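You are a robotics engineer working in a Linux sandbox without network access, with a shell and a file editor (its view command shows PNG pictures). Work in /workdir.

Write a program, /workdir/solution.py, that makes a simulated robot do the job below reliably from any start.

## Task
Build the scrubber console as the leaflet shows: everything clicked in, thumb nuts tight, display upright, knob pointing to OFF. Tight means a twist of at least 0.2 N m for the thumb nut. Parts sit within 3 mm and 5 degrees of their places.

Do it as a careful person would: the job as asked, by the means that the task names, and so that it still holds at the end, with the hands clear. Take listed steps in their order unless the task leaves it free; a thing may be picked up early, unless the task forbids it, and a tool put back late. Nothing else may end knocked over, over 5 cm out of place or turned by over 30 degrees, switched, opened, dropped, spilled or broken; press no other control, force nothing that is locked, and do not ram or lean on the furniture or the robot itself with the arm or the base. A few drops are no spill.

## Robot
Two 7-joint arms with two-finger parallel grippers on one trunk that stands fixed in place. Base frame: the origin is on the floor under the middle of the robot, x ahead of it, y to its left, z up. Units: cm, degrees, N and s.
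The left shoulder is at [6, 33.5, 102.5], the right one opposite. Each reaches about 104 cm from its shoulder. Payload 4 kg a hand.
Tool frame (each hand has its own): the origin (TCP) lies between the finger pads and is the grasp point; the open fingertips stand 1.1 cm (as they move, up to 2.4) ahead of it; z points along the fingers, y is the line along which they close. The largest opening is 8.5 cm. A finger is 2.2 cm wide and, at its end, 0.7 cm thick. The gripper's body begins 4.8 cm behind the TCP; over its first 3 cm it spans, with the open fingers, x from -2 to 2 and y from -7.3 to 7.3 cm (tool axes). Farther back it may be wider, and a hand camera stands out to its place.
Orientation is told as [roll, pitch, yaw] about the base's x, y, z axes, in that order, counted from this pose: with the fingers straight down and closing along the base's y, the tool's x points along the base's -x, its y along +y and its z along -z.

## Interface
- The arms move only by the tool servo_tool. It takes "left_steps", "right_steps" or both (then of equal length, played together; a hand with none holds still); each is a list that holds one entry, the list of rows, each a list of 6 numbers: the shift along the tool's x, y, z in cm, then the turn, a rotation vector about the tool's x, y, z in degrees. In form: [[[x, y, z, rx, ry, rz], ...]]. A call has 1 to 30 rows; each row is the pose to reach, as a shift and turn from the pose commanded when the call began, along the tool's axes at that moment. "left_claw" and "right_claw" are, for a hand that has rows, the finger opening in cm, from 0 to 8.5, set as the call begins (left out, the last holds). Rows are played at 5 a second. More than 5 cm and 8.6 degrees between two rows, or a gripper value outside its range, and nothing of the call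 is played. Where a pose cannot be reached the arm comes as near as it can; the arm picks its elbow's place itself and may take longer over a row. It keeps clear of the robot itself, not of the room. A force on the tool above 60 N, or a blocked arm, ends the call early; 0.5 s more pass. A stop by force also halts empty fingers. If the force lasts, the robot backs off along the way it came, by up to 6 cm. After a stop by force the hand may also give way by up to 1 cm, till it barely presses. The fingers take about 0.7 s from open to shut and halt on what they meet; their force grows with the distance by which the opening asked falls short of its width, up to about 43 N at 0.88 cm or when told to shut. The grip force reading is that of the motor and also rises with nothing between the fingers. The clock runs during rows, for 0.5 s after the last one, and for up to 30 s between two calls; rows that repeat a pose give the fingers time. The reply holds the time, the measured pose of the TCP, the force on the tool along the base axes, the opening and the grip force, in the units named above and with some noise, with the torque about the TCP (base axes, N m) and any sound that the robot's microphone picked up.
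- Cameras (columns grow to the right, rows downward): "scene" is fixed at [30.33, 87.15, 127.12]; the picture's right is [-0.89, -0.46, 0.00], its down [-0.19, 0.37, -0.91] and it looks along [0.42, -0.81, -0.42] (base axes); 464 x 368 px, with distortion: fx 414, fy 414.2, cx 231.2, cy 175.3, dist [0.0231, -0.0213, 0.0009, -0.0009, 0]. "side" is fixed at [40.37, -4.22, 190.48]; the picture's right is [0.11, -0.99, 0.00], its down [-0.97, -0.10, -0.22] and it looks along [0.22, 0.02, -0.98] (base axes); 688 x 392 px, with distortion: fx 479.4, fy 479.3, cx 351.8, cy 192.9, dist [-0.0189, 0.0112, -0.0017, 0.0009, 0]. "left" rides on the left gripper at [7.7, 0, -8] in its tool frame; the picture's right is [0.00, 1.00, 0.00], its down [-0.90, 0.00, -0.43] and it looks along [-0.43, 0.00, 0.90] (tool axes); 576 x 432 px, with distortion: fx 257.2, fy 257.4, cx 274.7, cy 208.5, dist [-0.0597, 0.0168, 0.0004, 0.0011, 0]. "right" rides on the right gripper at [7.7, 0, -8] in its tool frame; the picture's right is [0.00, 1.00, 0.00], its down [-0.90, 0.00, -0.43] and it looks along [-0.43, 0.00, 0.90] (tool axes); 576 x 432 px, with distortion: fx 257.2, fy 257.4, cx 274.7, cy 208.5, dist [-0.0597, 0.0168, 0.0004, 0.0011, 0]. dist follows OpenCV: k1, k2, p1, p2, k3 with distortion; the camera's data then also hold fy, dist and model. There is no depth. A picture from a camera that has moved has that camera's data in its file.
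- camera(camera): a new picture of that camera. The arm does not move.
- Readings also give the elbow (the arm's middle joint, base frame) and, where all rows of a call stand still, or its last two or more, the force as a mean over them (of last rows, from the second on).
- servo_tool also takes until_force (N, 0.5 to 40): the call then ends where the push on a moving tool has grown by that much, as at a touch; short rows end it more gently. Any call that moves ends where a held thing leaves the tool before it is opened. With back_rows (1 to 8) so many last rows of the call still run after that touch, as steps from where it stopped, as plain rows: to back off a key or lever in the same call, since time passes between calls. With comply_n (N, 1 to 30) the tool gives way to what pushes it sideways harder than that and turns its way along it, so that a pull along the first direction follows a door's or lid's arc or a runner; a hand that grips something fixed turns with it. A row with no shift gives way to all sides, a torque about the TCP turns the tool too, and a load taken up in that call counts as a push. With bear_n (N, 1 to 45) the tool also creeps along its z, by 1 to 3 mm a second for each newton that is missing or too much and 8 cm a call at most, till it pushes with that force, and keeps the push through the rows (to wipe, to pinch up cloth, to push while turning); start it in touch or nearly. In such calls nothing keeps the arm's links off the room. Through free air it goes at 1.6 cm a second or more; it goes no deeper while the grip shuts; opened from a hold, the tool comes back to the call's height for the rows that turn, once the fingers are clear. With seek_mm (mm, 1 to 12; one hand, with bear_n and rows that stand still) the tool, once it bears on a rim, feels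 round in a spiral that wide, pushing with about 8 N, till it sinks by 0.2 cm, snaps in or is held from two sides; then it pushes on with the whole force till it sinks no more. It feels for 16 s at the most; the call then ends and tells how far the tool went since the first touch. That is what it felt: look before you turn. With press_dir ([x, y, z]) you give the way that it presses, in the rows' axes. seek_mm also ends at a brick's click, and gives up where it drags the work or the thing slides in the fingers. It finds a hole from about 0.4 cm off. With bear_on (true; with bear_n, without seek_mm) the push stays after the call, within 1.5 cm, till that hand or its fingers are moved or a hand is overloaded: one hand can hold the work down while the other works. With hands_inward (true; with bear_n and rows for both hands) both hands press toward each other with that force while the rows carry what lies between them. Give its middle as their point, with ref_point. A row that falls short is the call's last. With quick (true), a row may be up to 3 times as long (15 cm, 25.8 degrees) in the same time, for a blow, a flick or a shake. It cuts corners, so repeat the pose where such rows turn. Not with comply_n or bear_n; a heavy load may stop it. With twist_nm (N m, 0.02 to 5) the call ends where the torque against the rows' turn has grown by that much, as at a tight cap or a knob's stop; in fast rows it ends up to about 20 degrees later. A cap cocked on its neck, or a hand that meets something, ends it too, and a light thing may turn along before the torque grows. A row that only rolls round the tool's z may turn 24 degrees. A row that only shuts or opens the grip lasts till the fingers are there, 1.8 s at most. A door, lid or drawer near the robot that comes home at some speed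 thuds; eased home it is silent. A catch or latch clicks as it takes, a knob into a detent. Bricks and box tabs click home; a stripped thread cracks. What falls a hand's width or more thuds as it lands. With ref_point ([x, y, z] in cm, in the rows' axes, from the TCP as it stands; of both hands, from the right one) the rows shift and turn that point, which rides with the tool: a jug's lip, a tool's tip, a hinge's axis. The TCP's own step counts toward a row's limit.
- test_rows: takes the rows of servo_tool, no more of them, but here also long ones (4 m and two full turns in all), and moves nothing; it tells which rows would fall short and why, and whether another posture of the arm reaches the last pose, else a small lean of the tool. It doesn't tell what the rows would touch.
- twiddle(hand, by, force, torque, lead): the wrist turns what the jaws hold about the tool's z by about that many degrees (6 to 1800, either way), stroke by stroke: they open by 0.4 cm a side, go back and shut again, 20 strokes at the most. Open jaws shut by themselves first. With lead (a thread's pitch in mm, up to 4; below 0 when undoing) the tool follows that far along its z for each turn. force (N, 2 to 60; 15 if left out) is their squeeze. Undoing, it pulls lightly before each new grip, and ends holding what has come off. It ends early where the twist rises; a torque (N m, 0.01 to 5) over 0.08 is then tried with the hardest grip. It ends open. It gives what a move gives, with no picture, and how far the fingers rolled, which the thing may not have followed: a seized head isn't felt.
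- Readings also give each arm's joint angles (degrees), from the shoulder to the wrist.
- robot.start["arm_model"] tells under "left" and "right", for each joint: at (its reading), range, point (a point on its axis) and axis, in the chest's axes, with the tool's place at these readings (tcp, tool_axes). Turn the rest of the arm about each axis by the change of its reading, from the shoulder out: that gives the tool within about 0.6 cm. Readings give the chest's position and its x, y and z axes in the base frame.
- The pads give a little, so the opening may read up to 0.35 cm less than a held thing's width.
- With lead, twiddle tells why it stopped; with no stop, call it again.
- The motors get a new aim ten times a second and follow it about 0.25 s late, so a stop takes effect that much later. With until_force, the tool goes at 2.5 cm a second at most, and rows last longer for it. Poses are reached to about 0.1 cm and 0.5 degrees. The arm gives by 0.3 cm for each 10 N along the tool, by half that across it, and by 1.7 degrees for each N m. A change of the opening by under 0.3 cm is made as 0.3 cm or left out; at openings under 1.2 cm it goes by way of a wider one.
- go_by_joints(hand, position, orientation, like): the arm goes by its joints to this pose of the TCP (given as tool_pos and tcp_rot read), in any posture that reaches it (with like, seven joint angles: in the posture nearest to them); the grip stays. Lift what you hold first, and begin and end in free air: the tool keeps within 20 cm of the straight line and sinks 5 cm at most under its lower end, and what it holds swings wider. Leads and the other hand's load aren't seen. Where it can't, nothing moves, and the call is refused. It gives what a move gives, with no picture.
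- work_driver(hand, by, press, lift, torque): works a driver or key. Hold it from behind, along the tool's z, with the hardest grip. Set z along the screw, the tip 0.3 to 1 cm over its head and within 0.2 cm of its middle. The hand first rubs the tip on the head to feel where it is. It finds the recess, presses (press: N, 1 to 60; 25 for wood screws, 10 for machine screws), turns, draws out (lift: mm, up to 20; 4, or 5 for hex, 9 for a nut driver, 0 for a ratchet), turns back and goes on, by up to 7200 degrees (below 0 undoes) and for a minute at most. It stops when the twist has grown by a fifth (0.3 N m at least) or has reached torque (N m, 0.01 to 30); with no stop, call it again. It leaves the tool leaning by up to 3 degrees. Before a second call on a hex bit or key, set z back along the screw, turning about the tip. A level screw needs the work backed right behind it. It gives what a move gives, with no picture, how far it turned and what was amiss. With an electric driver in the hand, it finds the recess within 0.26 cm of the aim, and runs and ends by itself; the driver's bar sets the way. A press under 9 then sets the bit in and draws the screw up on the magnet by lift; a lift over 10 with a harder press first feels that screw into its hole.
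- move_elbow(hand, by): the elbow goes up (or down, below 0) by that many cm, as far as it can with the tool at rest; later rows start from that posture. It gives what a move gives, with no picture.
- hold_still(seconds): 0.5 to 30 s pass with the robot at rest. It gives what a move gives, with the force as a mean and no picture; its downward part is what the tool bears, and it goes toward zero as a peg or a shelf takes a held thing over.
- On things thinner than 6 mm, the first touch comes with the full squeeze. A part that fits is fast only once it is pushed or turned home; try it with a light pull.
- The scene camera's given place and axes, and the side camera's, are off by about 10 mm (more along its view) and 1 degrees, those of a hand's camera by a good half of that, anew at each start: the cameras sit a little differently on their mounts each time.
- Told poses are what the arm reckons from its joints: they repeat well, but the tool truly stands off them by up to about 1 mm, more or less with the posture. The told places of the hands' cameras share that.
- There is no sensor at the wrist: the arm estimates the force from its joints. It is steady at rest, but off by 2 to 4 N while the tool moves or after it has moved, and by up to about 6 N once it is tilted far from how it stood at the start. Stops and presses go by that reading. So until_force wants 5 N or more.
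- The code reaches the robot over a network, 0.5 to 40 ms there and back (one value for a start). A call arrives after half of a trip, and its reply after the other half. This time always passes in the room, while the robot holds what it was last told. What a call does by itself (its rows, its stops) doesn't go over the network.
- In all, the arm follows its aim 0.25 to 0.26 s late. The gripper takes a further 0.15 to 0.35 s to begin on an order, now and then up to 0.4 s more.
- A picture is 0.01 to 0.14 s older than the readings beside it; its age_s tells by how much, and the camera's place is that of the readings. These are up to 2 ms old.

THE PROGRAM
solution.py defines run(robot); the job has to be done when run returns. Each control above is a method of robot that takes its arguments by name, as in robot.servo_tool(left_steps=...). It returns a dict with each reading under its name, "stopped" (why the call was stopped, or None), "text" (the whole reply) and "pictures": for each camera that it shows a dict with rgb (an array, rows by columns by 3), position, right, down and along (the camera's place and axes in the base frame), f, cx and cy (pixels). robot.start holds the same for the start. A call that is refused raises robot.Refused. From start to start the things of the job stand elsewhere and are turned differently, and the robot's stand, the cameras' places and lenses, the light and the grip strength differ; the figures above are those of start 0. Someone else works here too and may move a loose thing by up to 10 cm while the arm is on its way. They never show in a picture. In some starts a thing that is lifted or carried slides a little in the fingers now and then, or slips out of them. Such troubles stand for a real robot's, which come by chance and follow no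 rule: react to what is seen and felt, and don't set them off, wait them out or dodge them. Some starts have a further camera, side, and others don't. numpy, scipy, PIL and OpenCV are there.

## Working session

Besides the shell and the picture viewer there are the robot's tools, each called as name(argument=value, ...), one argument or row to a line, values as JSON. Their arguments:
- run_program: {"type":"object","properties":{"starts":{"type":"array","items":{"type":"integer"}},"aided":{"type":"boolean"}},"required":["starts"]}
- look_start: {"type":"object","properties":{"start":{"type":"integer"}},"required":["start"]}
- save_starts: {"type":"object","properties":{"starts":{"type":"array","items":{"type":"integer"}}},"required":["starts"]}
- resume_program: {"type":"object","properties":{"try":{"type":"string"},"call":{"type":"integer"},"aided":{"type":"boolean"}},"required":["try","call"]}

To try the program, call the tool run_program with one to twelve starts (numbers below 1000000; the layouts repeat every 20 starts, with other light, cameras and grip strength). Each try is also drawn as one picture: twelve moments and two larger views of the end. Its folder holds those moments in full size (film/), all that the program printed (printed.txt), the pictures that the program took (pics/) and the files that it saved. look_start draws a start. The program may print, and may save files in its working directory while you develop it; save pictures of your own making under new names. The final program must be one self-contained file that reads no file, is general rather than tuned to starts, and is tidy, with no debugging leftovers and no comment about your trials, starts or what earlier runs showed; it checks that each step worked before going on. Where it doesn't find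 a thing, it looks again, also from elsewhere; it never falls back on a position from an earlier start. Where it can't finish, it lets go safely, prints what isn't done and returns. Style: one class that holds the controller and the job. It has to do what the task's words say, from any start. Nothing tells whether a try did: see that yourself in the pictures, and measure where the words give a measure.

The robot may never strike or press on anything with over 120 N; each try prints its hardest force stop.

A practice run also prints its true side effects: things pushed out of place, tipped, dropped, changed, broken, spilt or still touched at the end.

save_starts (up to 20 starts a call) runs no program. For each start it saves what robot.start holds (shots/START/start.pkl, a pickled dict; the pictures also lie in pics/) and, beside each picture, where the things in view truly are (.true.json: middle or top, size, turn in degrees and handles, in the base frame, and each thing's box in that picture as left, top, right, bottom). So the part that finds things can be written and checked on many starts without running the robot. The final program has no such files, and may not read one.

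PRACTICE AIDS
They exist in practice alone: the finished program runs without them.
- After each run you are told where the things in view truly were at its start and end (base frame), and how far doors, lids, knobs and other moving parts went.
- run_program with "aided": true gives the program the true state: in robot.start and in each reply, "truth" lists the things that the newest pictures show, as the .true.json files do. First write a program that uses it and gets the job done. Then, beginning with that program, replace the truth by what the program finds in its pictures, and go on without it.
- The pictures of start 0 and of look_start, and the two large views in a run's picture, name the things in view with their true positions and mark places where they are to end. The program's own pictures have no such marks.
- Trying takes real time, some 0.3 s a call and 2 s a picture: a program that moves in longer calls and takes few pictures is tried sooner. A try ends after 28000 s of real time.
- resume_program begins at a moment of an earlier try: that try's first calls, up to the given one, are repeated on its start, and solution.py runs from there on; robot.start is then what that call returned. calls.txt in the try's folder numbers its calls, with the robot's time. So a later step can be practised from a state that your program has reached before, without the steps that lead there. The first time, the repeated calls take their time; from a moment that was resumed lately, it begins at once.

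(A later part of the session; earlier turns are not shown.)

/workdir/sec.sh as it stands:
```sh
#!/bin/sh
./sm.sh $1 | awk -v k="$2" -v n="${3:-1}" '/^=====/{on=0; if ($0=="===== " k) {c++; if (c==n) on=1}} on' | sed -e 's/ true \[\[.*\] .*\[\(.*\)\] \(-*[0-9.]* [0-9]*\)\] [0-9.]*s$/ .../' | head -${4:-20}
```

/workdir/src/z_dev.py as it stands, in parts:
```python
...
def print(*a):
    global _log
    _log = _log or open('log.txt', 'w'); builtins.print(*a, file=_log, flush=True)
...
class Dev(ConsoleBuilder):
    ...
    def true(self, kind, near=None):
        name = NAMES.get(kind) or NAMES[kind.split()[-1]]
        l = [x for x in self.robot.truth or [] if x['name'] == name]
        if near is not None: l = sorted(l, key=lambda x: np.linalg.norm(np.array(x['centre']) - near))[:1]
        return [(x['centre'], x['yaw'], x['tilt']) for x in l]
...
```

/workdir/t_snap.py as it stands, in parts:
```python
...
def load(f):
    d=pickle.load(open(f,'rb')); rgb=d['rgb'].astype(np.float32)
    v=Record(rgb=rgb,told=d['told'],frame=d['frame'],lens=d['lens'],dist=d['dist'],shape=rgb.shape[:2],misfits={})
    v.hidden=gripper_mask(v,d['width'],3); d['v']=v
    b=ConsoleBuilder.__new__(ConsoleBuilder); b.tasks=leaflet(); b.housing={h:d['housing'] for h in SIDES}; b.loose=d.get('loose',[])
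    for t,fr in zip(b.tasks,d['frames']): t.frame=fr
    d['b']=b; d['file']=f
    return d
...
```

View /workdir/v/m.png

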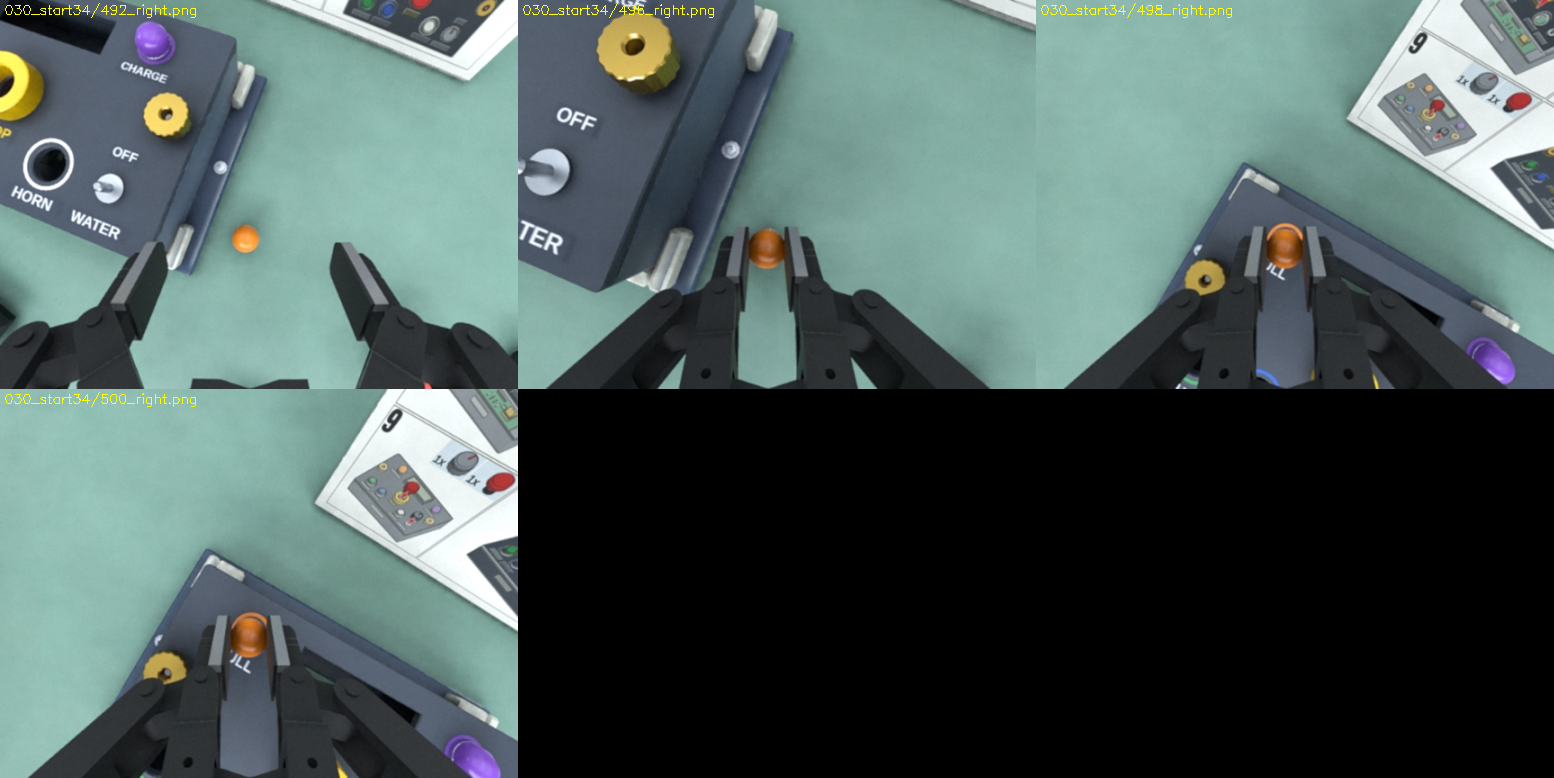

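```bash
cd /workdir && sed -n 246,266p src/b_vision.py; tail -3 runs/030_start34/calls.txt | cut -c1-200; grep -n "STATE" runs/030_start34/log.txt | tail -3; ls runs/030_start34/snap_{49,50,51,52}*; cat > t_loose.py <<'E'
from t_snap import *
for f in sorted(glob.glob(sys.argv[1])):
    d=load(f); print(f, d['what'], d['kind'], [(p.kind,p.state,p.frame[:2,3].round(1).tolist(),round(float(p.score),2)) for p in d['loose']])
E
python t_loose.py 'runs/030_start34/snap_49*'; python t_loose.py 'runs/030_start34/snap_50*'
```

```text
    share = cv2.GaussianBlur(share, (0, 0), 0.4 * width / step, borderType=cv2.BORDER_CONSTANT)
    peaks = np.argwhere((share == cv2.dilate(share, np.ones((5, 5)))) & (share > 0.12))
    points = [back_project(view, (np.array([u, v]) + 0.5) * step, z)
              for v, u in sorted(peaks, key=lambda at: -share[tuple(at)])]
    return [p for p in points if BENCH_X[0] < p[0] < BENCH_X[1] and abs(p[1]) < BENCH_Y]


def hide(view, shape, frame, margin=3):
    view.hidden |= grow(draw(view, shape, frame), margin).astype(np.uint8)


def follow_pointer(view, frame):
    """The pose of a knob-sized part, turned so that its y runs along the red mark on its top; None if it has none."""
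    shape = SOLIDS['knob']
    rows, columns = np.nonzero(grow(draw(view, shape, frame) == 0, 1) == 0)
    r, g, b = view.rgb[rows, columns].T
    redness = np.maximum(r - np.maximum(g, b) - 15, 0)
    top = carry(frame, (0, 0, shape.size[2]))
    if redness.sum() < 1.5 * pixels_per_cm(view, top) ** 2 or np.count_nonzero(redness) < 3:
        return None
    pixels = np.c_[columns, rows][redness > 0]
650 1467.1 s servo_tool
651 1468.7 s servo_tool
652 1472.5 s servo_tool
778:STATE 605
819:STATE 634
847:STATE 651
runs/030_start34/snap_493.pkl
runs/030_start34/snap_501.pkl
runs/030_start34/snap_503.pkl
runs/030_start34/snap_505.pkl
runs/030_start34/snap_516.pkl
runs/030_start34/snap_518.pkl
runs/030_start34/snap_520.pkl
runs/030_start34/snap_528.pkl
runs/030_start34/snap_493.pkl sight white button [('blue button', 'standing', [56.8, -23.7], 0.39), ('stop button', 'standing', [66.8, -33.2], 0.63), ('green button', 'standing', [54.1, -31.5], 0.21), ('white button', 'unsure', [95.8, 7.5], 0.26), ('white button', 'unsure', [93.5, -32.0], 0.31)]
runs/030_start34/snap_501.pkl study white button [('blue button', 'standing', [56.8, -23.7], 0.39), ('stop button', 'standing', [66.8, -33.2], 0.63), ('green button', 'standing', [54.1, -31.5], 0.21), ('white button', 'unsure', [95.8, 7.5], 0.26), ('white button', 'unsure', [93.5, -32.0], 0.31)]
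runs/030_start34/snap_503.pkl study white button [('blue button', 'standing', [56.8, -23.7], 0.39), ('stop button', 'standing', [66.8, -33.2], 0.63), ('green button', 'standing', [54.1, -31.5], 0.21), ('white button', 'unsure', [95.8, 7.5], 0.26), ('white button', 'unsure', [93.5, -32.0], 0.31)]
runs/030_start34/snap_505.pkl study white button [('blue button', 'standing', [56.8, -23.7], 0.39), ('stop button', 'standing', [66.8, -33.2], 0.63), ('green button', 'standing', [54.1, -31.5], 0.21), ('white button', 'unsure', [95.8, 7.5], 0.26), ('white button', 'unsure', [93.5, -32.0], 0.31)]
```

```bash
cd /workdir && python - <<'E'
import json,glob,collections,numpy as np
d=collections.defaultdict(list)
for s in range(20):
    seen={}
    for f in glob.glob(f'shots/{s}/pics/*.true.json'):
        t=json.load(open(f)); t=t.get('things',t) if isinstance(t,dict) else t
        for x in t:
            c=x.get('centre') or x.get('top')
            if c: seen[(x['name'],round(c[0]),round(c[1]))]=(x['name'],c,x.get('size'),x.get('yaw'))
    for n,c,sz,y in seen.values(): d[n].append(c+[y or 0])
for n,l in d.items():
    l=np.array(l); print(n,len(l),l.min(0),l.max(0))
E
./sm.sh 030 | grep -E "^The |^Not|DROPPED|ABORT|FAILED|UNWIND|TIMEOUT|SHORT|^runs|^==>|^#" | head -80; cat sm.sh
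```

```text
relay board 20 [  79.2  -34.6   75.2 -125. ] [ 91.3 -27.2  75.2 -65. ]
console fascia 20 [  72.9   31.1   75.  -112. ] [ 87.2  36.4  75.  -71. ]
plug-in relay 40 [  54.     8.2   75.3 -120. ] [ 70.6  26.7  75.3 -44. ]
cartridge fuse 60 [  53.2   16.    75.2 -132. ] [ 71.   44.5  75.2 -49. ]
thumb nut 40 [  54.8  -34.4   74.7 -123. ] [ 77.5 -18.5  74.7 -56. ]
push button 60 [  53.4  -44.7   75.2 -129. ] [ 73.9 -14.6  75.2 -51. ]
signal lens 40 [  52.7  -22.3   75.3 -121. ] [ 71.2  -1.1  75.3 -60. ]
stop button 20 [  65.4  -43.7   76.  -119. ] [ 81.4 -29.5  76.  -54. ]
hour display 20 [  55.7   -3.2   75.  -112. ] [ 61.1   3.4  75.  -53. ]
#!/bin/sh
# summary log without the calls: sm.sh run [from-pattern]
sed -n "/${2:-=====}/,\$p" /workdir/runs/$1/log.txt | grep -v '^ #\|^      rel\|^   seat off\|^STATE' | sed -e 's/array(//g; s/np.float64//g; s/[(),]//g; s/  */ /g' | cut -c1-${W:-190}sed: can't read /workdir/runs/030/log.txt: No such file or directory
```

```bash
cd /workdir && for s in 32 33 34 35 36 38 39 40 41 42 43 44; do echo "--- $s"; ./sm.sh 030_start$s | grep -E "^The |^Not|DROPPED|ABORT|FAILED|UNWIND|TIMEOUT|SHORT|SLID" | cut -c1-130; tail -1 runs/030_start$s/calls.txt; done; grep -il crack runs/030_*/log.txt
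```

```text
--- 32
The purple lens: it does not go into its seat.
547 1179.0 s servo_tool
--- 33
sight nut mid [76.72 11.17 83.6 ] yaw -109.8 lean 0.1 moved [-0.01 -0.01 -0.29] share 0.53 true [[76.8 11.3 83.7] -107.0 1] SLID
517 1098.8 s servo_tool
--- 34
The board: it has slipped out of the fingers.
The yellow fuse: it has slipped out of the fingers.
The white button: it has slipped out of the fingers.
The white button: the fingers did not get hold of it.
The white button: the left hand was stopped on its way: out of reach.
ABORT it is out of reach
FAILED white button
The green button: it has slipped out of the fingers.
652 1472.5 s servo_tool
--- 35
sight green fuse mid [79.06 -4.95 79.73] yaw -90.4 lean 0.4 moved [ 0. -0. -0.23] share 0.53 true [[79.1 -4.8 79.9] -91.0 0] SLID
514 1103.2 s servo_tool
--- 36
SHORT [-0.35 0.33 -0.08] [ 0.26 0. -0.54]
496 1064.9 s servo_tool
--- 38
sight nut mid [76.79 11.18 83.66] yaw -60.1 lean 0.1 moved [ 0.01 -0.02 -0.24] share 0.60 true [[76.9 11.3 83.9] -91.0 0] SLID
507 1109.8 s servo_tool
--- 39
sight nut mid [76.61 11.2 83.62] yaw -60.4 lean 0.2 moved [-0.01 -0.01 -0.21] share 0.62 true [[76.6 11.3 83.8] -70.0 1] SLID
512 1133.6 s servo_tool
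--- 40
DROPPED relay from [58.31 11.86 74. ] at [70.26 7.99 81.17]
The relay: dropped on purpose.
ABORT it is out of reach
FAILED relay
DROPPED red fuse from [56.68 32.08 74. ] at [69.35 7.98 81.17]
The red fuse: dropped on purpose.
sight nut mid [76.82 11.21 83.58] yaw -130.2 lean 0.2 moved [ 0. -0. -0.28] share 0.64 true [[76.8 11.4 83.9] -160.0 2] SLID
DROPPED purple lens from [54.01 -7.26 74. ] at [63.63 -7.6 78.89]
The purple lens: dropped on purpose.
The purple lens: the right hand was stopped on its way: out of reach.
ABORT it is not found
FAILED purple lens
DROPPED white button from [ 71.91 -38.39 74. ] at [ 71.69 -21.57 79.25]
The white button: dropped on purpose.
ABORT it is out of reach
FAILED white button
614 1297.1 s servo_tool
--- 41
sight relay mid [78.03 5.35 79.83] yaw -89.8 lean 0.0 moved [-0.01 0. -0.23] share 0.71 true [[78.1 5.4 80.0] -90.0 0] SLID
DROPPED relay from [59.75 18.26 74. ] at [66.02 12.54 81.17]
The relay: dropped on purpose.
DROPPED yellow fuse from [55.59 22.55 74. ] at [68.22 2.33 81.17]
The yellow fuse: dropped on purpose.
The nut: it has slipped out of the fingers.
The white button: it has slipped out of the fingers.
The white button: the right hand was stopped on its way: out of reach.
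UNWIND right [18.8 53.8 51.8 88.4 111.9 -94.6 -30.9]
DROPPED blue button from [ 65.31 -25.2 75.05] at [ 58.99 -21.11 78.08]
The blue button: dropped on purpose.
UNWIND right [52.2 47.8 53.3 95.1 134.5 -54.6 -163.4]
598 1242.9 s servo_tool
--- 42
DROPPED board from [ 87.97 -31.34 74. ] at [78.2 -5.92 82.78]
The board: dropped on purpose.
DROPPED green fuse from [54.66 25.67 74. ] at [63.52 14.54 77.48]
The green fuse: dropped on purpose.
DROPPED orange lens from [ 55.98 -14.9 74. ] at [75.07 2.23 82.87]
The orange lens: dropped on purpose.
The stop button: it has slipped out of the fingers.
465 849.9 s servo_tool
--- 43
DROPPED relay from [60.04 11.19 74. ] at [69.95 7.94 81.16]
The relay: dropped on purpose.
ABORT it is out of reach
FAILED relay
DROPPED fascia from [80.74 33.77 74.01] at [76.99 7.97 82.82]
The fascia: dropped on purpose.
sight nut mid [76.62 11.17 83.58] yaw -70.3 lean 0.1 moved [ 0. -0. -0.27] share 0.69 true [[76.8 11.3 83.9] -36.0 0] SLID
The nut: the fingers did not get hold of it.
DROPPED display from [60.13 -0.33 74. ] at [69.46 -0.11 82.39]
The display: dropped on purpose.
ABORT it is out of reach
FAILED display
The white button: it does not go into its seat.
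The white button: it does not go into its seat.
The white button: it does not go into its seat.
UNWIND right [49.6 54.7 46.1 68.2 136.1 -46.7 -166.8]
The white button: it does not go into its seat.
The white button: it does not go into its seat.
The white button: it does not go into its seat.
FAILED white button
SHORT [-0.02 -0.49 0.03] [ 0.35 0.29 -0.1 ]
SHORT [-0.06 -0.39 -0.09] [ 0.56 -0.18 0. ]
The blue button: it does not go into its seat.
SHORT [-0.03 -0.67 -0.03] [ 0.82 -0.16 -0.29]
SHORT [-0.07 -0.6 0.02] [ 0.74 -0.43 0. ]
The blue button: it does not go into its seat.
SHORT [ 0.02 -0.62 0.01] [ 0.42 0.1 -0.1 ]
SHORT [-0.07 -0.57 0. ] [ 0.72 -0.27 -0.1 ]
The blue button: it does not go into its seat.
SHORT [-0.35 -0.54 0.19] [ 0.71 -1.06 -0.18]
SHORT [-0.41 -0.4 0.23] [ 0.58 -1.08 0.11]
The blue button: it does not go into its seat.
SHORT [-0.04 -0.67 -0.04] [ 0.49 -0. -0.19]
SHORT [-0.08 -0.59 0.05] [ 0.71 -0.14 -0.19]
The blue button: it does not go into its seat.
SHORT [-0.26 -0.62 0.19] [ 0.41 -0.96 -0. ]
SHORT [-0.42 -0.47 0.21] [ 0.61 -0.93 -0.1 ]
The blue button: it does not go into its seat.
FAILED blue button
DROPPED green button from [ 54.05 -21.78 74. ] at [66.38 -0.01 81.8 ]
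The green button: dropped on purpose.
938 1767.3 s servo_tool
--- 44
The knob: it does not go into its seat.
543 1152.5 s servo_tool
```

```bash
cd /workdir && ./sec.sh 030_start40 "white button" 1 60; ./sec.sh 030_start43 "display" 1 60; ./sec.sh 030_start43 "relay" 1 40;  ./sec.sh 030_start43 "relay" 2 40
```

```text
===== white button
plan white button standing [ 72.05 -38.72 74. ] yaw -89.8 lean 0.0 right head 0 tilt 16 room 1.00 6.1s
close white button [ 71.91 -38.39 74. ] yaw -89.8 lean 0.0 true [[71.8 -38.3 75.2] -51.0 0]
sight white button mid [ 71.89 -38.6 75.23] yaw -89.8 lean 0.0 moved [-0.01 -0.2 0. ] share 0.73 true [[71.8 -38.5 75.3] -52.0 0] 
DROPPED white button from [ 71.91 -38.39 74. ] at [ 71.69 -21.57 79.25]
The white button: dropped on purpose.
study white button [98.02 -9.69 75.22] -> 'standing' [98.26 -9.72 75.22] 'yaw 0 lean 0' fit [0.78] true [[64.7 -22.0 75.2] 153.0 180]
ABORT it is out of reach
FAILED white button
===== display
plan display standing [60.24 -0.34 74. ] yaw -90.0 lean 0.0 left head -90 tilt 40 room 1.00 0.5s
close display [60.13 -0.33 74. ] yaw -92.4 lean 0.0 true [[60.2 -0.4 75.0] -92.0 0]
sight display mid [60.12 -0.31 74.99] yaw -92.3 lean 0.1 moved [-0.01 0.02 -0.01] share 0.91 true [[60.2 -0.4 75.0] -92.0 0] 
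DROPPED display from [60.13 -0.33 74. ] at [69.46 -0.11 82.39]
The display: dropped on purpose.
ABORT it is out of reach
FAILED display
===== relay
plan relay standing [60.22 11.1 74. ] yaw -96.0 lean 0.0 left head -6 tilt 16 room 1.00 2.0s
close relay [60.04 11.19 74. ] yaw -96.0 lean 0.0 true [[60.2 11.2 75.3] -96.0 0]
sight relay mid [59.99 11.2 75.3 ] yaw -95.9 lean 0.0 moved [-0.05 0.01 -0. ] share 0.37 true [[60.2 11.3 75.3] -95.0 0] 
DROPPED relay from [60.04 11.19 74. ] at [69.95 7.94 81.16]
The relay: dropped on purpose.
suspects relay [[70.3 10.06 77.76]] ...
study relay [70.3 10.06 77.76] -> 'fallen' [70.18 10.31 77.67] 'yaw -80 lean 90' fit [0.42] true [[70.3 10.6 76.6] 105.0 90]
suspects relay [] ...
suspects relay [[71.34 10.46 77.76]] ...
suspects relay [] ...
suspects relay [] ...
suspects relay [] ...
suspects relay [] ...
suspects relay [] ...
suspects relay [[70.31 9.87 77.76]] ...
suspects relay [] ...
suspects relay [] ...
suspects relay [] ...
suspects relay [[70.37 10.03 77.76]] ...
suspects relay [] ...
suspects relay [] ...
suspects relay [] ...
ABORT it is out of reach
FAILED relay
===== relay
plan relay standing [61.84 18.72 74. ] yaw -96.0 lean 0.0 left head -6 tilt 20 room 1.00 0.7s
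close relay [61.89 18.59 74. ] yaw -95.5 lean 0.0 true [[62.0 18.6 75.3] -96.0 0]
sight relay mid [61.88 18.59 75.29] yaw -95.5 lean 0.2 moved [-0.02 0. -0.01] share 0.37 true [[62.1 18.6 75.3] -96.0 0] 
sight relay mid [73.8 5.41 80.03] yaw -90.6 lean 0.2 moved [ 0.01 -0. -0. ] share 0.39 true [[73.9 5.4 80.1] -90.0 0] 
sight relay mid [73.82 5.33 78.95] yaw -90.2 lean 0.1 moved [ 0.07 -0. 0. ] share 0.30 true [[73.9 5.3 79.0] -90.0 0] 
```

```bash
cd /workdir && awk '/===== purple lens/,/===== orange lens/' runs/030_start32/log.txt | cut -c1-200 | head -90
```

```text
===== purple lens
plan purple lens standing [ 61.96 -10.44  74.  ] yaw -90.1 lean 0.0 right head 20 tilt 20 room 1.00 4.3s
 #346 816.6 r 12r {'claw': 8.5} -> [61.71, -10.59, 83.52] F[-0.4, -1.2, 0.2] M[0.12, -0.07, 0.25] w8.48 
close purple lens [ 62.16 -10.5   74.  ] yaw -90.1 lean 0.0 true [([62.1, -10.5, 75.3], -109.0, 0)]
 #348 819.0 r 4r {'claw': 3.1} -> [61.95, -10.65, 80.26] F[-0.2, -0.1, -0.1] M[0.2, -0.12, 0.39] w3.08 
 #349 821.0 r 7r {'until_force': 8} -> [61.95, -10.63, 77.95] F[1.1, 0.7, 1.1] M[-0.03, 0.13, 0.22] w3.08 
 #350 822.1 r 1r {'claw': 0.0} -> [61.95, -10.62, 77.97] F[1.2, 0.7, 1.6] M[-0.04, 0.14, 0.22] w2.08 
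sight purple lens mid [ 62.16 -10.66  75.32] yaw -90.1 lean 0.1 moved [ 0.01 -0.16 -0.  ] share 0.80 true [([62.2, -10.6, 75.4], -108.0, 1)] 
 #352 827.2 r 21r {} -> [81.23, -7.92, 86.06] F[1.5, 0.1, -1.4] M[-0.01, 0.01, 0.22] w2.08 
sight purple lens mid [81.32 -7.96 83.41] yaw -90.1 lean 0.1 moved [-0.12  0.    0.  ] share 0.52 true [([81.3, -7.9, 83.4], -106.0, 17)] 
   seat off [-0.07  0.01  0.07]
 #354 829.0 r 5r {} -> [81.25, -7.92, 84.98] F[1.3, 1.3, 0.4] M[-0.17, 0.06, 0.14] w2.08 
      rel [-0.06 -0.03  1.57] [ 0.09  0.03 -0.54]
sight purple lens mid [81.3  -7.98 82.33] yaw -90.1 lean 0.1 moved [-0.03 -0.01 -0.  ] share 0.42 true [([81.3, -7.9, 82.4], -106.0, 17)] 
   seat off [-0.1   0.02  0.05]
 #356 830.3 r 3r {} -> [81.26, -7.92, 84.99] F[1.2, 1.3, 0.5] M[-0.18, 0.05, 0.14] w2.08 
      rel [-0.04 -0.02  1.6 ] [ 0.08  0.03 -0.59]
 #357 833.2 r 14r {'until_force': 6} -> [81.49, -7.97, 84.24] F[3.3, -1.0, 0.4] M[0.11, 0.06, 0.3] w2.08 ['stopped in row 12 : force']
      rel [0.   0.25 0.85] [ 0.77  0.19 -0.63]
 #358 834.5 r 4r {} -> [81.41, -7.96, 84.32] F[3.8, -1.2, 5.4] M[0.06, 0.05, 0.03] w2.08 
      rel [0.03 0.08 0.93] [-0.54 -0.3  -0.83]
 #359 835.9 r 4r {} -> [81.39, -7.97, 84.32] F[4.5, -0.7, 10.2] M[0.11, 0.05, 0.06] w2.08 
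      rel [0.02 0.09 0.93] [-0.07 -0.13 -0.83]
 #360 837.0 r 3r {} -> [81.42, -7.97, 84.31] F[3.8, 0.1, 13.1] M[0.0, 0.14, 0.18] w2.08 
      rel [0.02 0.09 0.92] [-0.55  0.   -0.83]
 #361 838.4 r 4r {} -> [81.2, -7.94, 84.48] F[5.0, 0.4, 1.3] M[-0.12, 0.38, 0.01] w2.08 
      rel [ 0.02 -0.14  1.09] [-0.7  -0.46 -0.96]
 #362 840.7 r 8r {} -> [81.17, -7.86, 86.08] F[0.8, 1.9, 0.8] M[-0.08, 0.0, -0.05] w2.08 
sight purple lens mid [81.23 -7.92 83.43] yaw -90.3 lean 1.0 moved [ 0.06  0.02 -0.  ] share 0.57 true [([81.2, -7.9, 83.5], -106.0, 19)] 
   seat off [-0.11 -0.01  0.08]
 #364 842.4 r 5r {} -> [81.24, -8.03, 85.02] F[0.5, 0.5, -0.2] M[-0.08, -0.06, 0.02] w2.08 
      rel [0.01 0.03 1.6 ] [ 0.12  0.25 -1.18]
sight purple lens mid [81.31 -8.06 82.37] yaw -90.8 lean 0.3 moved [-0.04  0.   -0.  ] share 0.27 true [([81.3, -8.0, 82.4], -107.0, 18)] 
   seat off [-0.16  0.01  0.05]
 #366 843.7 r 3r {} -> [81.24, -8.02, 84.99] F[0.6, 0.4, -0.3] M[-0.08, -0.06, 0.02] w2.08 
      rel [0.02 0.04 1.59] [ 0.09  0.27 -1.17]
 #367 846.4 r 14r {'until_force': 6} -> [81.35, -7.98, 84.3] F[1.1, 1.0, 0.0] M[0.24, 0.22, 0.3] w2.08 ['stopped in row 10 : force']
      rel [-0.03  0.17  0.9 ] [ 0.46  0.4  -1.17]
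 #368 847.7 r 4r {} -> [81.36, -7.96, 84.32] F[2.6, 0.6, 6.4] M[0.16, 0.21, 0.05] w2.08 
      rel [-0.    0.13  0.92] [-0.25 -0.26 -0.71]
 #369 849.1 r 4r {} -> [81.37, -7.96, 84.31] F[2.4, 1.2, 9.9] M[0.14, 0.07, 0.13] w2.08 
      rel [0.   0.13 0.91] [-0.44 -0.33 -0.71]
 #370 850.2 r 3r {} -> [81.36, -7.97, 84.31] F[2.9, 1.3, 10.8] M[0.06, 0.04, 0.18] w2.08 
      rel [-0.01  0.14  0.91] [-0.13 -0.01 -0.64]
 #371 851.1 r 2r {} -> [81.37, -7.97, 84.3] F[2.6, 1.5, 12.1] M[0.13, 0.03, 0.3] w2.08 
      rel [-0.    0.15  0.9 ] [-0.1  -0.1  -1.18]
 #372 852.5 r 4r {} -> [81.23, -8.0, 84.4] F[3.3, 1.6, 2.0] M[-0.28, 0.09, 0.02] w2.08 
      rel [0.04 0.02 1.  ] [ 0.06 -0.24 -0.64]
The purple lens: it does not go into its seat.
 #373 857.6 r 22r {} -> [62.03, -10.66, 79.06] F[2.1, -0.2, -0.5] M[0.23, 0.35, 0.25] w2.08 
 #374 859.9 r 11r {'until_force': 7} -> [62.04, -10.55, 78.08] F[2.5, 0.9, -0.3] M[0.16, 0.31, 0.03] w2.08 ['stopped in row 8 : force']
 #375 860.8 r 2r {} -> [62.13, -10.47, 78.07] F[2.3, 0.4, -0.3] M[0.13, 0.26, 0.22] w2.08 
 #376 861.8 r 1r {'claw': 3.1} -> [62.13, -10.47, 78.07] F[2.1, 0.3, -0.3] M[0.12, 0.25, 0.23] w3.16 
 #377 863.3 r 5r {} -> [62.11, -10.47, 82.12] F[1.1, 1.0, -2.3] M[-0.16, 0.02, 0.02] w3.16 
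 #378 864.9 r 5r {} -> [62.07, -10.48, 87.53] F[1.6, 1.7, -1.9] M[0.06, 0.06, 0.03] w3.16 
 #379 867.8 r 8r {'claw': 8.5} -> [71.6, -0.98, 88.45] F[0.8, -0.7, -1.6] M[0.09, 0.05, 0.35] w8.48 
 #381 870.1 r 8r {'claw': 8.5} -> [61.28, -10.66, 83.51] F[0.7, -0.3, -1.4] M[0.1, 0.14, 0.15] w8.48 
 #383 872.5 r 9r {'claw': 8.5} -> [55.74, -3.61, 81.47] F[0.6, -2.1, 0.7] M[0.3, 0.05, 0.39] w8.48 
 #385 875.2 r 10r {'claw': 8.5} -> [55.69, -17.64, 81.46] F[0.4, 0.8, -1.6] M[-0.07, 0.15, 0.01] w8.48 
study purple lens [ 62.16 -10.5   75.32] -> ('standing', array([ 61.8 , -10.67,  75.33]), 'yaw 0 lean 0') fit [1.07] true [([61.8, -10.6, 75.3], -107.0, 0)]
plan purple lens standing [ 61.8  -10.67  74.  ] yaw -89.9 lean 0.0 right head 40 tilt 20 room 1.00 4.7s
 #387 886.6 r 11r {'claw': 8.5} -> [61.63, -10.77, 83.58] F[-0.4, 1.8, 0.2] M[-0.17, -0.09, 0.03] w8.48 
close purple lens [ 61.87 -10.65  74.  ] yaw -89.9 lean 0.0 true [([61.8, -10.6, 75.3], -107.0, 0)]
 #389 889.6 r 4r {'claw': 3.1} -> [61.72, -10.79, 80.33] F[2.1, 0.0, -0.1] M[0.15, 0.41, 0.23] w3.12 
 #390 891.5 r 7r {'until_force': 8} -> [61.68, -10.79, 78.03] F[0.4, 0.7, 1.1] M[-0.04, 0.26, 0.29] w3.12 
 #391 892.9 r 1r {'claw': 0.0} -> [61.69, -10.79, 78.05] F[0.5, 0.9, 1.6] M[-0.06, 0.29, 0.28] w2.04 
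sight purple lens mid [ 61.89 -10.72  75.32] yaw -89.9 lean 0.1 moved [ 0.02 -0.07 -0.  ] share 0.92 true [([61.9, -10.7, 75.4], -107.0, 1)] 
 #393 898.0 r 21r {} -> [81.15, -8.0, 86.16] F[0.7, 0.8, -1.4] M[0.03, 0.12, 0.03] w2.04 
sight purple lens mid [81.31 -8.05 83.43] yaw -110.1 lean 0.2 moved [-0.06 -0.05  0.  ] share 0.88 true [([81.3, -8.0, 83.4], -127.0, 1)] 
   seat off [ 0.02 -0.    0.04]
 #395 899.8 r 5r {} -> [81.26, -7.95, 85.08] F[-0.9, 1.4, -1.4] M[-0.02, -0.11, 0.18] w2.04 
      rel [-0.02  0.02  1.57] [  0.19   0.12 -20.64]
sight purple lens mid [81.38 -7.96 82.35] yaw -110.1 lean 0.1 moved [-0.04  0.04 -0.  ] share 0.79 true [([81.4, -7.9, 82.4], -127.0, 1)] 
   seat off [-0.04  0.03  0.02]
 #397 901.1 r 3r {} -> [81.26, -7.95, 85.09] F[-0.9, 1.4, -1.4] M[-0.03, -0.1, 0.18] w2.04 
      rel [-0.04  0.04  1.59] [  0.08   0.09 -20.65]
 #398 904.4 r 14r {'until_force': 6} -> [81.24, -7.99, 83.57] F[-2.0, 0.5, 3.5] M[-0.04, -0.12, 0.11] w2.04 
      rel [-0.    0.03  0.07] [  0.17   0.14 -20.65]
 #399 905.8 r 4r {} -> [81.27, -7.98, 83.55] F[-3.2, -1.2, 7.8] M[0.1, -0.24, 0.19] w2.04 
      rel [0.02 0.03 0.05] [ -0.12  -0.35 -20.75]
 #400 907.1 r 4r {} -> [81.29, -8.0, 83.54] F[-1.7, 0.2, 12.4] M[-0.06, -0.22, 0.17] w2.04 
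      rel [0.01 0.03 0.04] [ -0.45   0.01 -20.78]
 #401 908.5 r 4r {} -> [81.25, -8.03, 83.44] F[-3.7, 0.1, 17.9] M[0.07, 0.02, 0.16] w2.04 ['heard: snap']
      rel [ 0.03  0.01 -0.06] [ -0.23   0.24 -20.35]
 #402 910.0 r 5r {} -> [81.24, -8.04, 83.44] F[-0.2, 0.3, 1.0] M[0.17, 0.09, 0.27] w2.04 
      rel [ 0.04  0.   -0.06] [ -0.19   0.16 -20.78]
 #403 911.1 r 1r {'claw': 3.1} -> [81.22, -8.03, 83.43] F[-0.4, 0.9, 0.4] M[-0.09, -0.1, 0.16] w3.16 
 #404 912.7 r 5r {} -> [81.21, -7.94, 87.46] F[1.7, 0.9, -2.0] M[-0.01, 0.35, 0.05] w3.16 
STATE 404
===== orange lens
```

```bash
cd /workdir && awk '/===== knob/,/===== stop/' runs/030_start44/log.txt | cut -c1-200 | head -90
```

```text
===== knob
plan knob standing [ 59.44 -47.09  74.  ] yaw -58.9 lean 0.0 right head -9 tilt 16 room 1.00 7.8s
 #461 1008.1 r 18r {'claw': 8.5} -> [59.4, -47.1, 82.27] F[0.1, 0.8, -0.5] M[-0.16, 0.01, 0.0] w8.53 
close knob [ 59.61 -46.73  74.  ] yaw -59.7 lean 0.0 true []
 #463 1010.2 r 4r {'claw': 4.0} -> [59.64, -46.76, 79.41] F[-0.3, -0.2, -0.6] M[-0.02, -0.14, 0.13] w4.04 
 #464 1012.3 r 8r {'until_force': 8} -> [59.67, -46.76, 77.02] F[-1.7, -0.4, 1.2] M[0.06, -0.17, 0.01] w4.04 
 #465 1013.6 r 1r {'claw': 0.0} -> [59.67, -46.76, 77.04] F[-1.7, -0.4, 1.9] M[0.07, -0.17, 0.01] w3.0 
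sight knob mid [ 59.55 -46.78  74.91] yaw -59.3 lean 0.1 moved [-0.06 -0.06  0.  ] share 0.85 true [] 
 #467 1020.0 r 28r {} -> [71.56, -9.41, 86.48] F[-1.2, -1.2, -0.9] M[0.12, -0.1, 0.14] w3.0 
sight knob mid [71.44 -9.42 84.35] yaw -89.9 lean 0.2 moved [-0.   -0.04  0.  ] share 0.75 true [] 
   seat off [-0.08 -0.03  0.  ]
 #469 1021.8 r 5r {} -> [71.52, -9.32, 85.43] F[0.2, -0.2, 0.8] M[0.02, 0.07, 0.06] w3.0 
      rel [-0.    0.08  1.64] [ 0.27 -0.   -0.25]
sight knob mid [71.45 -9.32 83.3 ] yaw -90.3 lean 0.2 moved [0.03 0.   0.01] share 0.80 true [] 
   seat off [-0.05 -0.05  0.01]
 #471 1023.0 r 3r {} -> [71.56, -9.42, 85.43] F[0.1, 0.0, 0.2] M[-0.03, 0.07, 0.04] w3.0 
      rel [0.07 0.12 1.64] [ 0.16  0.09 -0.28]
 #472 1025.0 r 14r {'until_force': 6} -> [71.57, -9.34, 85.03] F[-0.3, -0.5, 1.9] M[0.05, 0.1, 0.14] w3.0 ['stopped in row 7 : force']
      rel [-0.01  0.13  1.24] [ 0.16  0.09 -0.28]
 #473 1026.3 r 4r {} -> [71.56, -9.33, 85.03] F[-0.5, -0.6, 8.8] M[0.04, 0.18, 0.14] w3.0 
      rel [-0.01  0.09  1.25] [-0.38 -0.08  0.28]
 #474 1027.4 r 3r {} -> [71.54, -9.33, 85.03] F[-0.5, -0.7, 11.8] M[0.05, 0.14, 0.14] w3.0 
      rel [-0.02  0.08  1.25] [-0.11  0.08 -0.03]
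 #475 1028.5 r 3r {} -> [71.41, -9.34, 85.0] F[-0.2, 0.4, 0.4] M[0.02, 0.13, 0.12] w3.0 
      rel [-0.01 -0.05  1.22] [-0.25  0.07 -0.06]
 #476 1030.7 r 8r {} -> [71.47, -9.35, 86.46] F[-0.6, 0.3, -0.6] M[-0.21, -0.05, 0.06] w3.0 
sight knob mid [71.41 -9.32 84.34] yaw -89.5 lean 0.2 moved [0.01 0.04 0.  ] share 0.85 true [] 
   seat off [-0.05 -0.02  0.  ]
 #478 1032.4 r 5r {} -> [71.41, -9.38, 85.44] F[-0.7, 0.1, 0.7] M[-0.17, -0.08, 0.13] w3.0 
      rel [ 0.03 -0.03  1.66] [-0.16  0.02  0.09]
sight knob mid [71.3  -9.34 83.33] yaw -90.0 lean 0.3 moved [-0.05  0.01  0.01] share 0.95 true [] 
   seat off [-0.05 -0.04  0.02]
 #480 1033.7 r 3r {} -> [71.49, -9.36, 85.42] F[-1.0, -0.3, 1.1] M[-0.06, -0.17, 0.11] w3.0 
      rel [-0.02  0.01  1.64] [-0.28  0.11  0.04]
 #481 1035.4 r 14r {'until_force': 6} -> [71.43, -9.27, 84.94] F[-0.4, 0.1, 2.3] M[0.06, 0.02, 0.11] w3.0 ['stopped in row 6 : force']
      rel [-0.11 -0.06  1.16] [-0.36  0.17  0.04]
 #482 1036.8 r 4r {} -> [71.42, -9.27, 84.95] F[-1.3, 0.9, 7.8] M[0.08, 0.02, 0.09] w3.0 
      rel [-0.1  -0.04  1.17] [ 0.15 -0.01  0.2 ]
 #483 1038.1 r 4r {} -> [71.44, -9.26, 84.94] F[0.4, 1.9, 11.1] M[0.11, 0.02, 0.01] w3.0 
      rel [-0.11 -0.05  1.16] [-0.35  0.03 -0.19]
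 #484 1039.9 r 3r {} -> [71.43, -9.32, 84.94] F[-0.1, 0.4, -0.7] M[-0.08, -0.05, 0.04] w3.0 
      rel [-0.05 -0.02  1.16] [ 0.28 -0.   -0.07]
The knob: it does not go into its seat.
 #485 1047.1 r 29r {} -> [59.85, -46.81, 78.07] F[-0.2, 0.6, -0.6] M[-0.11, 0.02, 0.12] w3.0 
 #486 1049.5 r 11r {'until_force': 7} -> [59.81, -46.79, 77.03] F[-0.6, 0.0, 0.9] M[-0.09, -0.02, 0.03] w3.0 ['stopped in row 9 : force']
 #487 1050.5 r 2r {} -> [59.66, -46.73, 77.05] F[-0.5, 0.2, 0.6] M[-0.08, -0.09, 0.01] w3.0 
 #488 1051.6 r 1r {'claw': 4.0} -> [59.67, -46.73, 77.05] F[-0.8, 0.1, 0.7] M[-0.08, -0.14, 0.0] w4.08 
 #489 1053.3 r 6r {} -> [59.66, -46.68, 81.04] F[0.6, 0.1, -1.2] M[-0.1, 0.07, 0.01] w4.08 
 #490 1055.0 r 6r {} -> [59.63, -46.69, 87.51] F[-0.5, 0.4, -0.6] M[-0.14, -0.06, 0.06] w4.08 
 #491 1059.1 r 15r {'claw': 8.5} -> [71.69, -0.89, 88.38] F[0.2, 0.1, -1.1] M[0.11, -0.03, 0.04] w8.48 
 #493 1062.7 r 15r {'claw': 8.5} -> [58.78, -46.74, 83.25] F[-0.9, 0.4, 0.0] M[-0.08, -0.03, -0.01] w8.48 
 #495 1065.2 r 9r {'claw': 8.5} -> [53.29, -39.7, 81.08] F[0.5, 0.0, 0.0] M[0.07, -0.02, 0.13] w8.48 
 #497 1067.8 r 10r {'claw': 8.5} -> [53.32, -53.7, 81.08] F[-0.3, 0.2, 0.7] M[0.01, -0.02, 0.08] w8.48 
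study knob [ 59.61 -46.73  74.9 ] -> ('standing', array([ 59.65, -46.78,  74.9 ]), 'yaw -60 lean 0') fit [0.75] true []
plan knob standing [ 59.65 -46.78  74.  ] yaw -60.0 lean 0.0 right head -30 tilt 16 room 1.00 8.4s
 #499 1080.6 r 11r {'claw': 8.5} -> [59.59, -46.75, 82.53] F[0.1, -0.4, 0.0] M[-0.05, 0.03, 0.08] w8.48 
close knob [ 59.63 -46.72  74.  ] yaw -60.3 lean 0.0 true []
 #501 1082.2 r 4r {'claw': 4.0} -> [59.69, -46.74, 79.39] F[-1.3, 0.5, 0.4] M[-0.02, -0.19, 0.11] w3.96 
 #502 1084.1 r 7r {'until_force': 8} -> [59.66, -46.73, 77.03] F[-0.6, -0.1, -0.3] M[-0.07, 0.0, 0.15] w3.96 
 #503 1085.2 r 1r {'claw': 0.0} -> [59.66, -46.73, 77.03] F[-0.7, -0.1, -0.4] M[-0.08, -0.04, 0.15] w2.96 
sight knob mid [ 59.57 -46.75  74.91] yaw -59.9 lean 0.1 moved [-0.06 -0.03  0.01] share 0.95 true [] 
 #505 1091.8 r 29r {} -> [71.5, -9.39, 86.51] F[0.2, -1.1, -1.0] M[-0.09, 0.11, 0.09] w2.96 
sight knob mid [71.45 -9.4  84.39] yaw -90.1 lean 0.2 moved [ 0.03 -0.02  0.  ] share 0.83 true [] 
   seat off [ 0.05  0.16 -0.01]
 #507 1093.5 r 5r {} -> [71.53, -9.17, 85.4] F[-0.2, -0.1, -0.3] M[-0.13, -0.07, 0.11] w2.96 
      rel [0.04 0.07 1.62] [-0.06 -0.14 -0.23]
sight knob mid [71.46 -9.16 83.29] yaw -90.1 lean 0.1 moved [-0.02  0.02  0.01] share 0.90 true [] 
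   seat off [ 0.04  0.14 -0.  ]
 #509 1094.8 r 3r {} -> [71.53, -9.18, 85.39] F[0.0, -0.4, 0.0] M[-0.07, -0.04, 0.11] w2.96 
      rel [0.01 0.06 1.6 ] [-0.15 -0.03 -0.19]
 #510 1096.8 r 14r {'until_force': 6} -> [71.49, -9.18, 84.86] F[-0.9, -0.5, 0.7] M[0.03, -0.03, 0.1] w2.96 ['stopped in row 7 : force']
      rel [0.01 0.01 1.07] [-0.28  0.01 -0.22]
 #511 1098.1 r 4r {} -> [71.4, -9.19, 84.32] F[0.3, -0.1, -0.2] M[0.02, -0.01, -0.02] w2.96 
      rel [ 0.03 -0.07  0.53] [-0.13 -0.25  0.18]
 #512 1099.5 r 4r {} -> [71.37, -9.16, 83.95] F[2.0, 0.6, 4.0] M[0.02, -0.1, 0.0] w2.96 
      rel [ 0.   -0.11  0.16] [-0.35 -0.26  0.13]
 #513 1100.8 r 4r {} -> [71.37, -9.17, 83.94] F[3.8, 1.0, 8.4] M[0.0, -0.1, 0.02] w2.96 
      rel [ 0.01 -0.12  0.15] [-0.45 -0.08 -0.07]
 #514 1102.1 r 4r {} -> [71.36, -9.18, 83.92] F[2.5, 0.6, 15.6] M[-0.03, -0.09, -0.01] w2.96 
      rel [ 0.01 -0.11  0.13] [-0.15 -0.03  0.01]
 #515 1103.4 r 4r {} -> [71.37, -9.17, 83.8] F[1.6, 0.4, 20.3] M[-0.02, -0.18, -0.01] w2.96 ['heard: snap']
      rel [ 0.01 -0.11  0.01] [-0.23 -0.07  0.08]
 #516 1104.9 r 5r {} -> [71.36, -9.17, 83.8] F[-1.1, -0.5, 1.8] M[-0.17, 0.16, 0.05] w2.96 
      rel [ 0.01 -0.11  0.01] [-0.1  -0.11  0.01]
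 #517 1106.0 r 1r {'claw': 4.0} -> [71.46, -9.13, 83.81] F[-0.3, -0.6, -0.1] M[-0.06, -0.07, 0.02] w3.96 
 #518 1107.7 r 6r {} -> [71.46, -9.17, 87.82] F[-0.1, 0.9, -0.2] M[-0.23, -0.03, 0.06] w3.96 
 #519 1111.5 r 13r {'claw': 8.5} -> [67.07, -9.33, 84.89] F[1.2, 0.4, -0.4] M[-0.11, 0.09, -0.05] w8.53 
POINTER 0.8 []
 #521 1112.2 r 1r {'claw': 8.5} -> [67.07, -9.33, 84.89] F[1.2, 0.2, -0.5] M[-0.09, 0.09, -0.04] w8.53 
STATE 521
```

```bash
cd /workdir && awk '/===== display/,/===== white/' runs/030_start43/log.txt | cut -c1-200 | head -30; python - <<'E'
import pickle,glob
for s,pat in ((43,None),):
    for f in sorted(glob.glob(f'runs/030_start{s}/state_*.pkl'), key=lambda f:int(f.split('_')[-1][:-4])):
        d=pickle.load(open(f,'rb'))
        print(f, [(p.kind,p.state,p.frame[:2,3].round(1).tolist(),round(float(p.score),2)) for p in d['loose'] if p.kind=='display' or p.frame[0,3]>88])
E
python - <<'E'
import pickle,glob
seen=set()
for f in glob.glob('/workdir/runs/0[23]*/state_*.pkl'):
    d=pickle.load(open(f,'rb'))
    for p in d['loose']:
        if p.frame[0,3]>85 and p.kind not in('board','fascia'):
            k=(f.split('/')[3],p.kind,round(p.frame[0,3]),round(p.frame[1,3]),getattr(p,'state',''))
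            if k not in seen: seen.add(k); print(k)
E
```

```text
===== display
plan display standing [60.24 -0.34 74.  ] yaw -90.0 lean 0.0 left head -90 tilt 40 room 1.00 0.5s
 #319 613.9 l 14r {'claw': 8.5} -> [60.21, 0.21, 83.13] F[-1.1, -1.4, -0.9] M[-0.2, 0.18, -0.01] w8.53 
close display [60.13 -0.33 74.  ] yaw -92.4 lean 0.0 true [([60.2, -0.4, 75.0], -92.0, 0)]
 #321 616.1 l 4r {'claw': 4.4} -> [60.14, 0.32, 79.44] F[-0.3, 0.1, -0.5] M[-0.12, 0.29, -0.06] w4.43 
 #322 617.9 l 6r {'until_force': 8} -> [60.18, 0.27, 77.59] F[-0.5, -1.1, 0.7] M[0.1, 0.11, 0.02] w4.39 
 #323 619.7 l 1r {'claw': 0.0} -> [60.19, 0.28, 77.61] F[-0.8, -1.2, 0.8] M[0.09, 0.06, 0.03] w3.38 
sight display mid [60.12 -0.31 74.99] yaw -92.3 lean 0.1 moved [-0.01  0.02 -0.01] share 0.91 true [([60.2, -0.4, 75.0], -92.0, 0)] 
 #325 622.6 l 10r {} -> [68.31, 0.44, 85.5] F[-1.4, -1.2, -2.2] M[-0.28, 0.07, 0.02] w3.38 
 #326 623.9 l 3r {'claw': 4.4} -> [72.35, 0.51, 86.58] F[-1.7, -0.7, -0.2] M[-0.13, 0.13, -0.03] w4.39 
DROPPED display from [60.13 -0.33 74.  ] at [69.46 -0.11 82.39]
 #327 624.6 l 1r {'claw': 4.4} -> [72.35, 0.53, 86.6] F[-1.6, -0.6, 0.0] M[-0.12, 0.14, -0.04] w4.39 
 #328 626.3 l 6r {} -> [72.36, 0.49, 90.64] F[-0.8, -1.1, -1.2] M[-0.14, 0.24, 0.0] w4.39 
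The display: dropped on purpose.
 #329 630.5 l 15r {'claw': 8.5} -> [71.65, 0.87, 88.4] F[-1.3, 0.6, 0.0] M[-0.22, -0.1, 0.12] w8.5 
ABORT it is out of reach
 #331 631.5 l 1r {'claw': 8.5} -> [71.65, 0.87, 88.41] F[-1.3, 0.8, -0.1] M[-0.22, -0.09, 0.11] w8.5 
STATE 331
FAILED display
===== white button
runs/030_start43/state_34.pkl [('display', 'standing', [60.2, -0.3], 0.4), ('display', 'standing', [99.9, 9.1], 0.11)]
runs/030_start43/state_54.pkl [('display', 'standing', [60.2, -0.3], 0.4), ('display', 'standing', [99.9, 9.1], 0.11)]
runs/030_start43/state_108.pkl [('display', 'standing', [60.3, -0.2], 0.38), ('display', 'standing', [99.9, 9.1], 0.11)]
runs/030_start43/state_128.pkl [('display', 'standing', [60.1, -0.5], 0.35), ('display', 'standing', [99.9, 9.1], 0.11)]
runs/030_start43/state_147.pkl [('display', 'standing', [60.1, -0.5], 0.35), ('display', 'standing', [99.9, 9.1], 0.11)]
runs/030_start43/state_167.pkl [('display', 'standing', [60.1, -0.5], 0.35), ('display', 'standing', [99.9, 9.1], 0.11)]
runs/030_start43/state_186.pkl [('display', 'standing', [60.1, -0.5], 0.35), ('display', 'standing', [99.9, 9.1], 0.11)]
runs/030_start43/state_219.pkl [('display', 'standing', [60.1, -0.5], 0.35), ('display', 'standing', [99.9, 9.1], 0.11)]
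runs/030_start43/state_242.pkl [('display', 'standing', [60.1, -0.5], 0.35), ('display', 'standing', [99.9, 9.1], 0.11)]
runs/030_start43/state_281.pkl [('display', 'standing', [60.3, -0.4], 0.39), ('display', 'standing', [99.9, 9.1], 0.11)]
runs/030_start43/state_299.pkl [('display', 'standing', [60.2, -0.3], 0.46), ('display', 'standing', [99.9, 9.1], 0.11)]
runs/030_start43/state_318.pkl [('display', 'standing', [60.2, -0.3], 0.46), ('display', 'standing', [99.9, 9.1], 0.11)]
runs/030_start43/state_331.pkl [('display', 'standing', [99.9, 9.1], 0.11)]
runs/030_start43/state_559.pkl [('display', 'standing', [99.9, 9.1], 0.11)]
runs/030_start43/state_785.pkl [('display', 'standing', [99.9, 9.1], 0.11)]
runs/030_start43/state_873.pkl [('display', 'standing', [99.9, 9.1], 0.11)]
runs/030_start43/state_903.pkl [('display', 'standing', [99.9, 9.1], 0.11)]
runs/030_start43/state_937.pkl [('display', 'standing', [99.9, 9.1], 0.11)]
('025_start1', 'white button', 93, -19, 'unsure')
('025_start1', 'white button', 95, 20, 'unsure')
('030_start35', 'display', 98, 11, 'standing')
('030_start35', 'white button', 95, -15, 'standing')
('024_start4', 'display', 100, -19, '')
('024_start4', 'display', 100, 7, '')
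('030_start34', 'white button', 96, 7, 'unsure')
('030_start34', 'white button', 94, -32, 'unsure')
('030_start34', 'white button', 97, 7, 'standing')
('026_start18', 'white button', 96, -12, 'standing')
('030_start40', 'white button', 93, 29, 'unsure')
('030_start40', 'white button', 98, -10, 'unsure')
('030_start40', 'white button', 98, -10, 'standing')
('023_start7', 'white button', 92, -21, '')
('029_start25', 'display', 100, -21, 'standing')
('030_start36', 'display', 94, -18, 'standing')
('030_start38', 'display', 92, 24, 'standing')
('030_start38', 'white button', 96, -12, 'standing')
('030_start43', 'display', 100, 9, 'standing')
('029_start29', 'white button', 93, -19, 'standing')
('023_start5', 'white button', 97, -21, '')
('023_start10', 'display', 98, 26, '')
('023_start10', 'display', 98, 27, '')
('023_start4', 'display', 100, 7, '')
```

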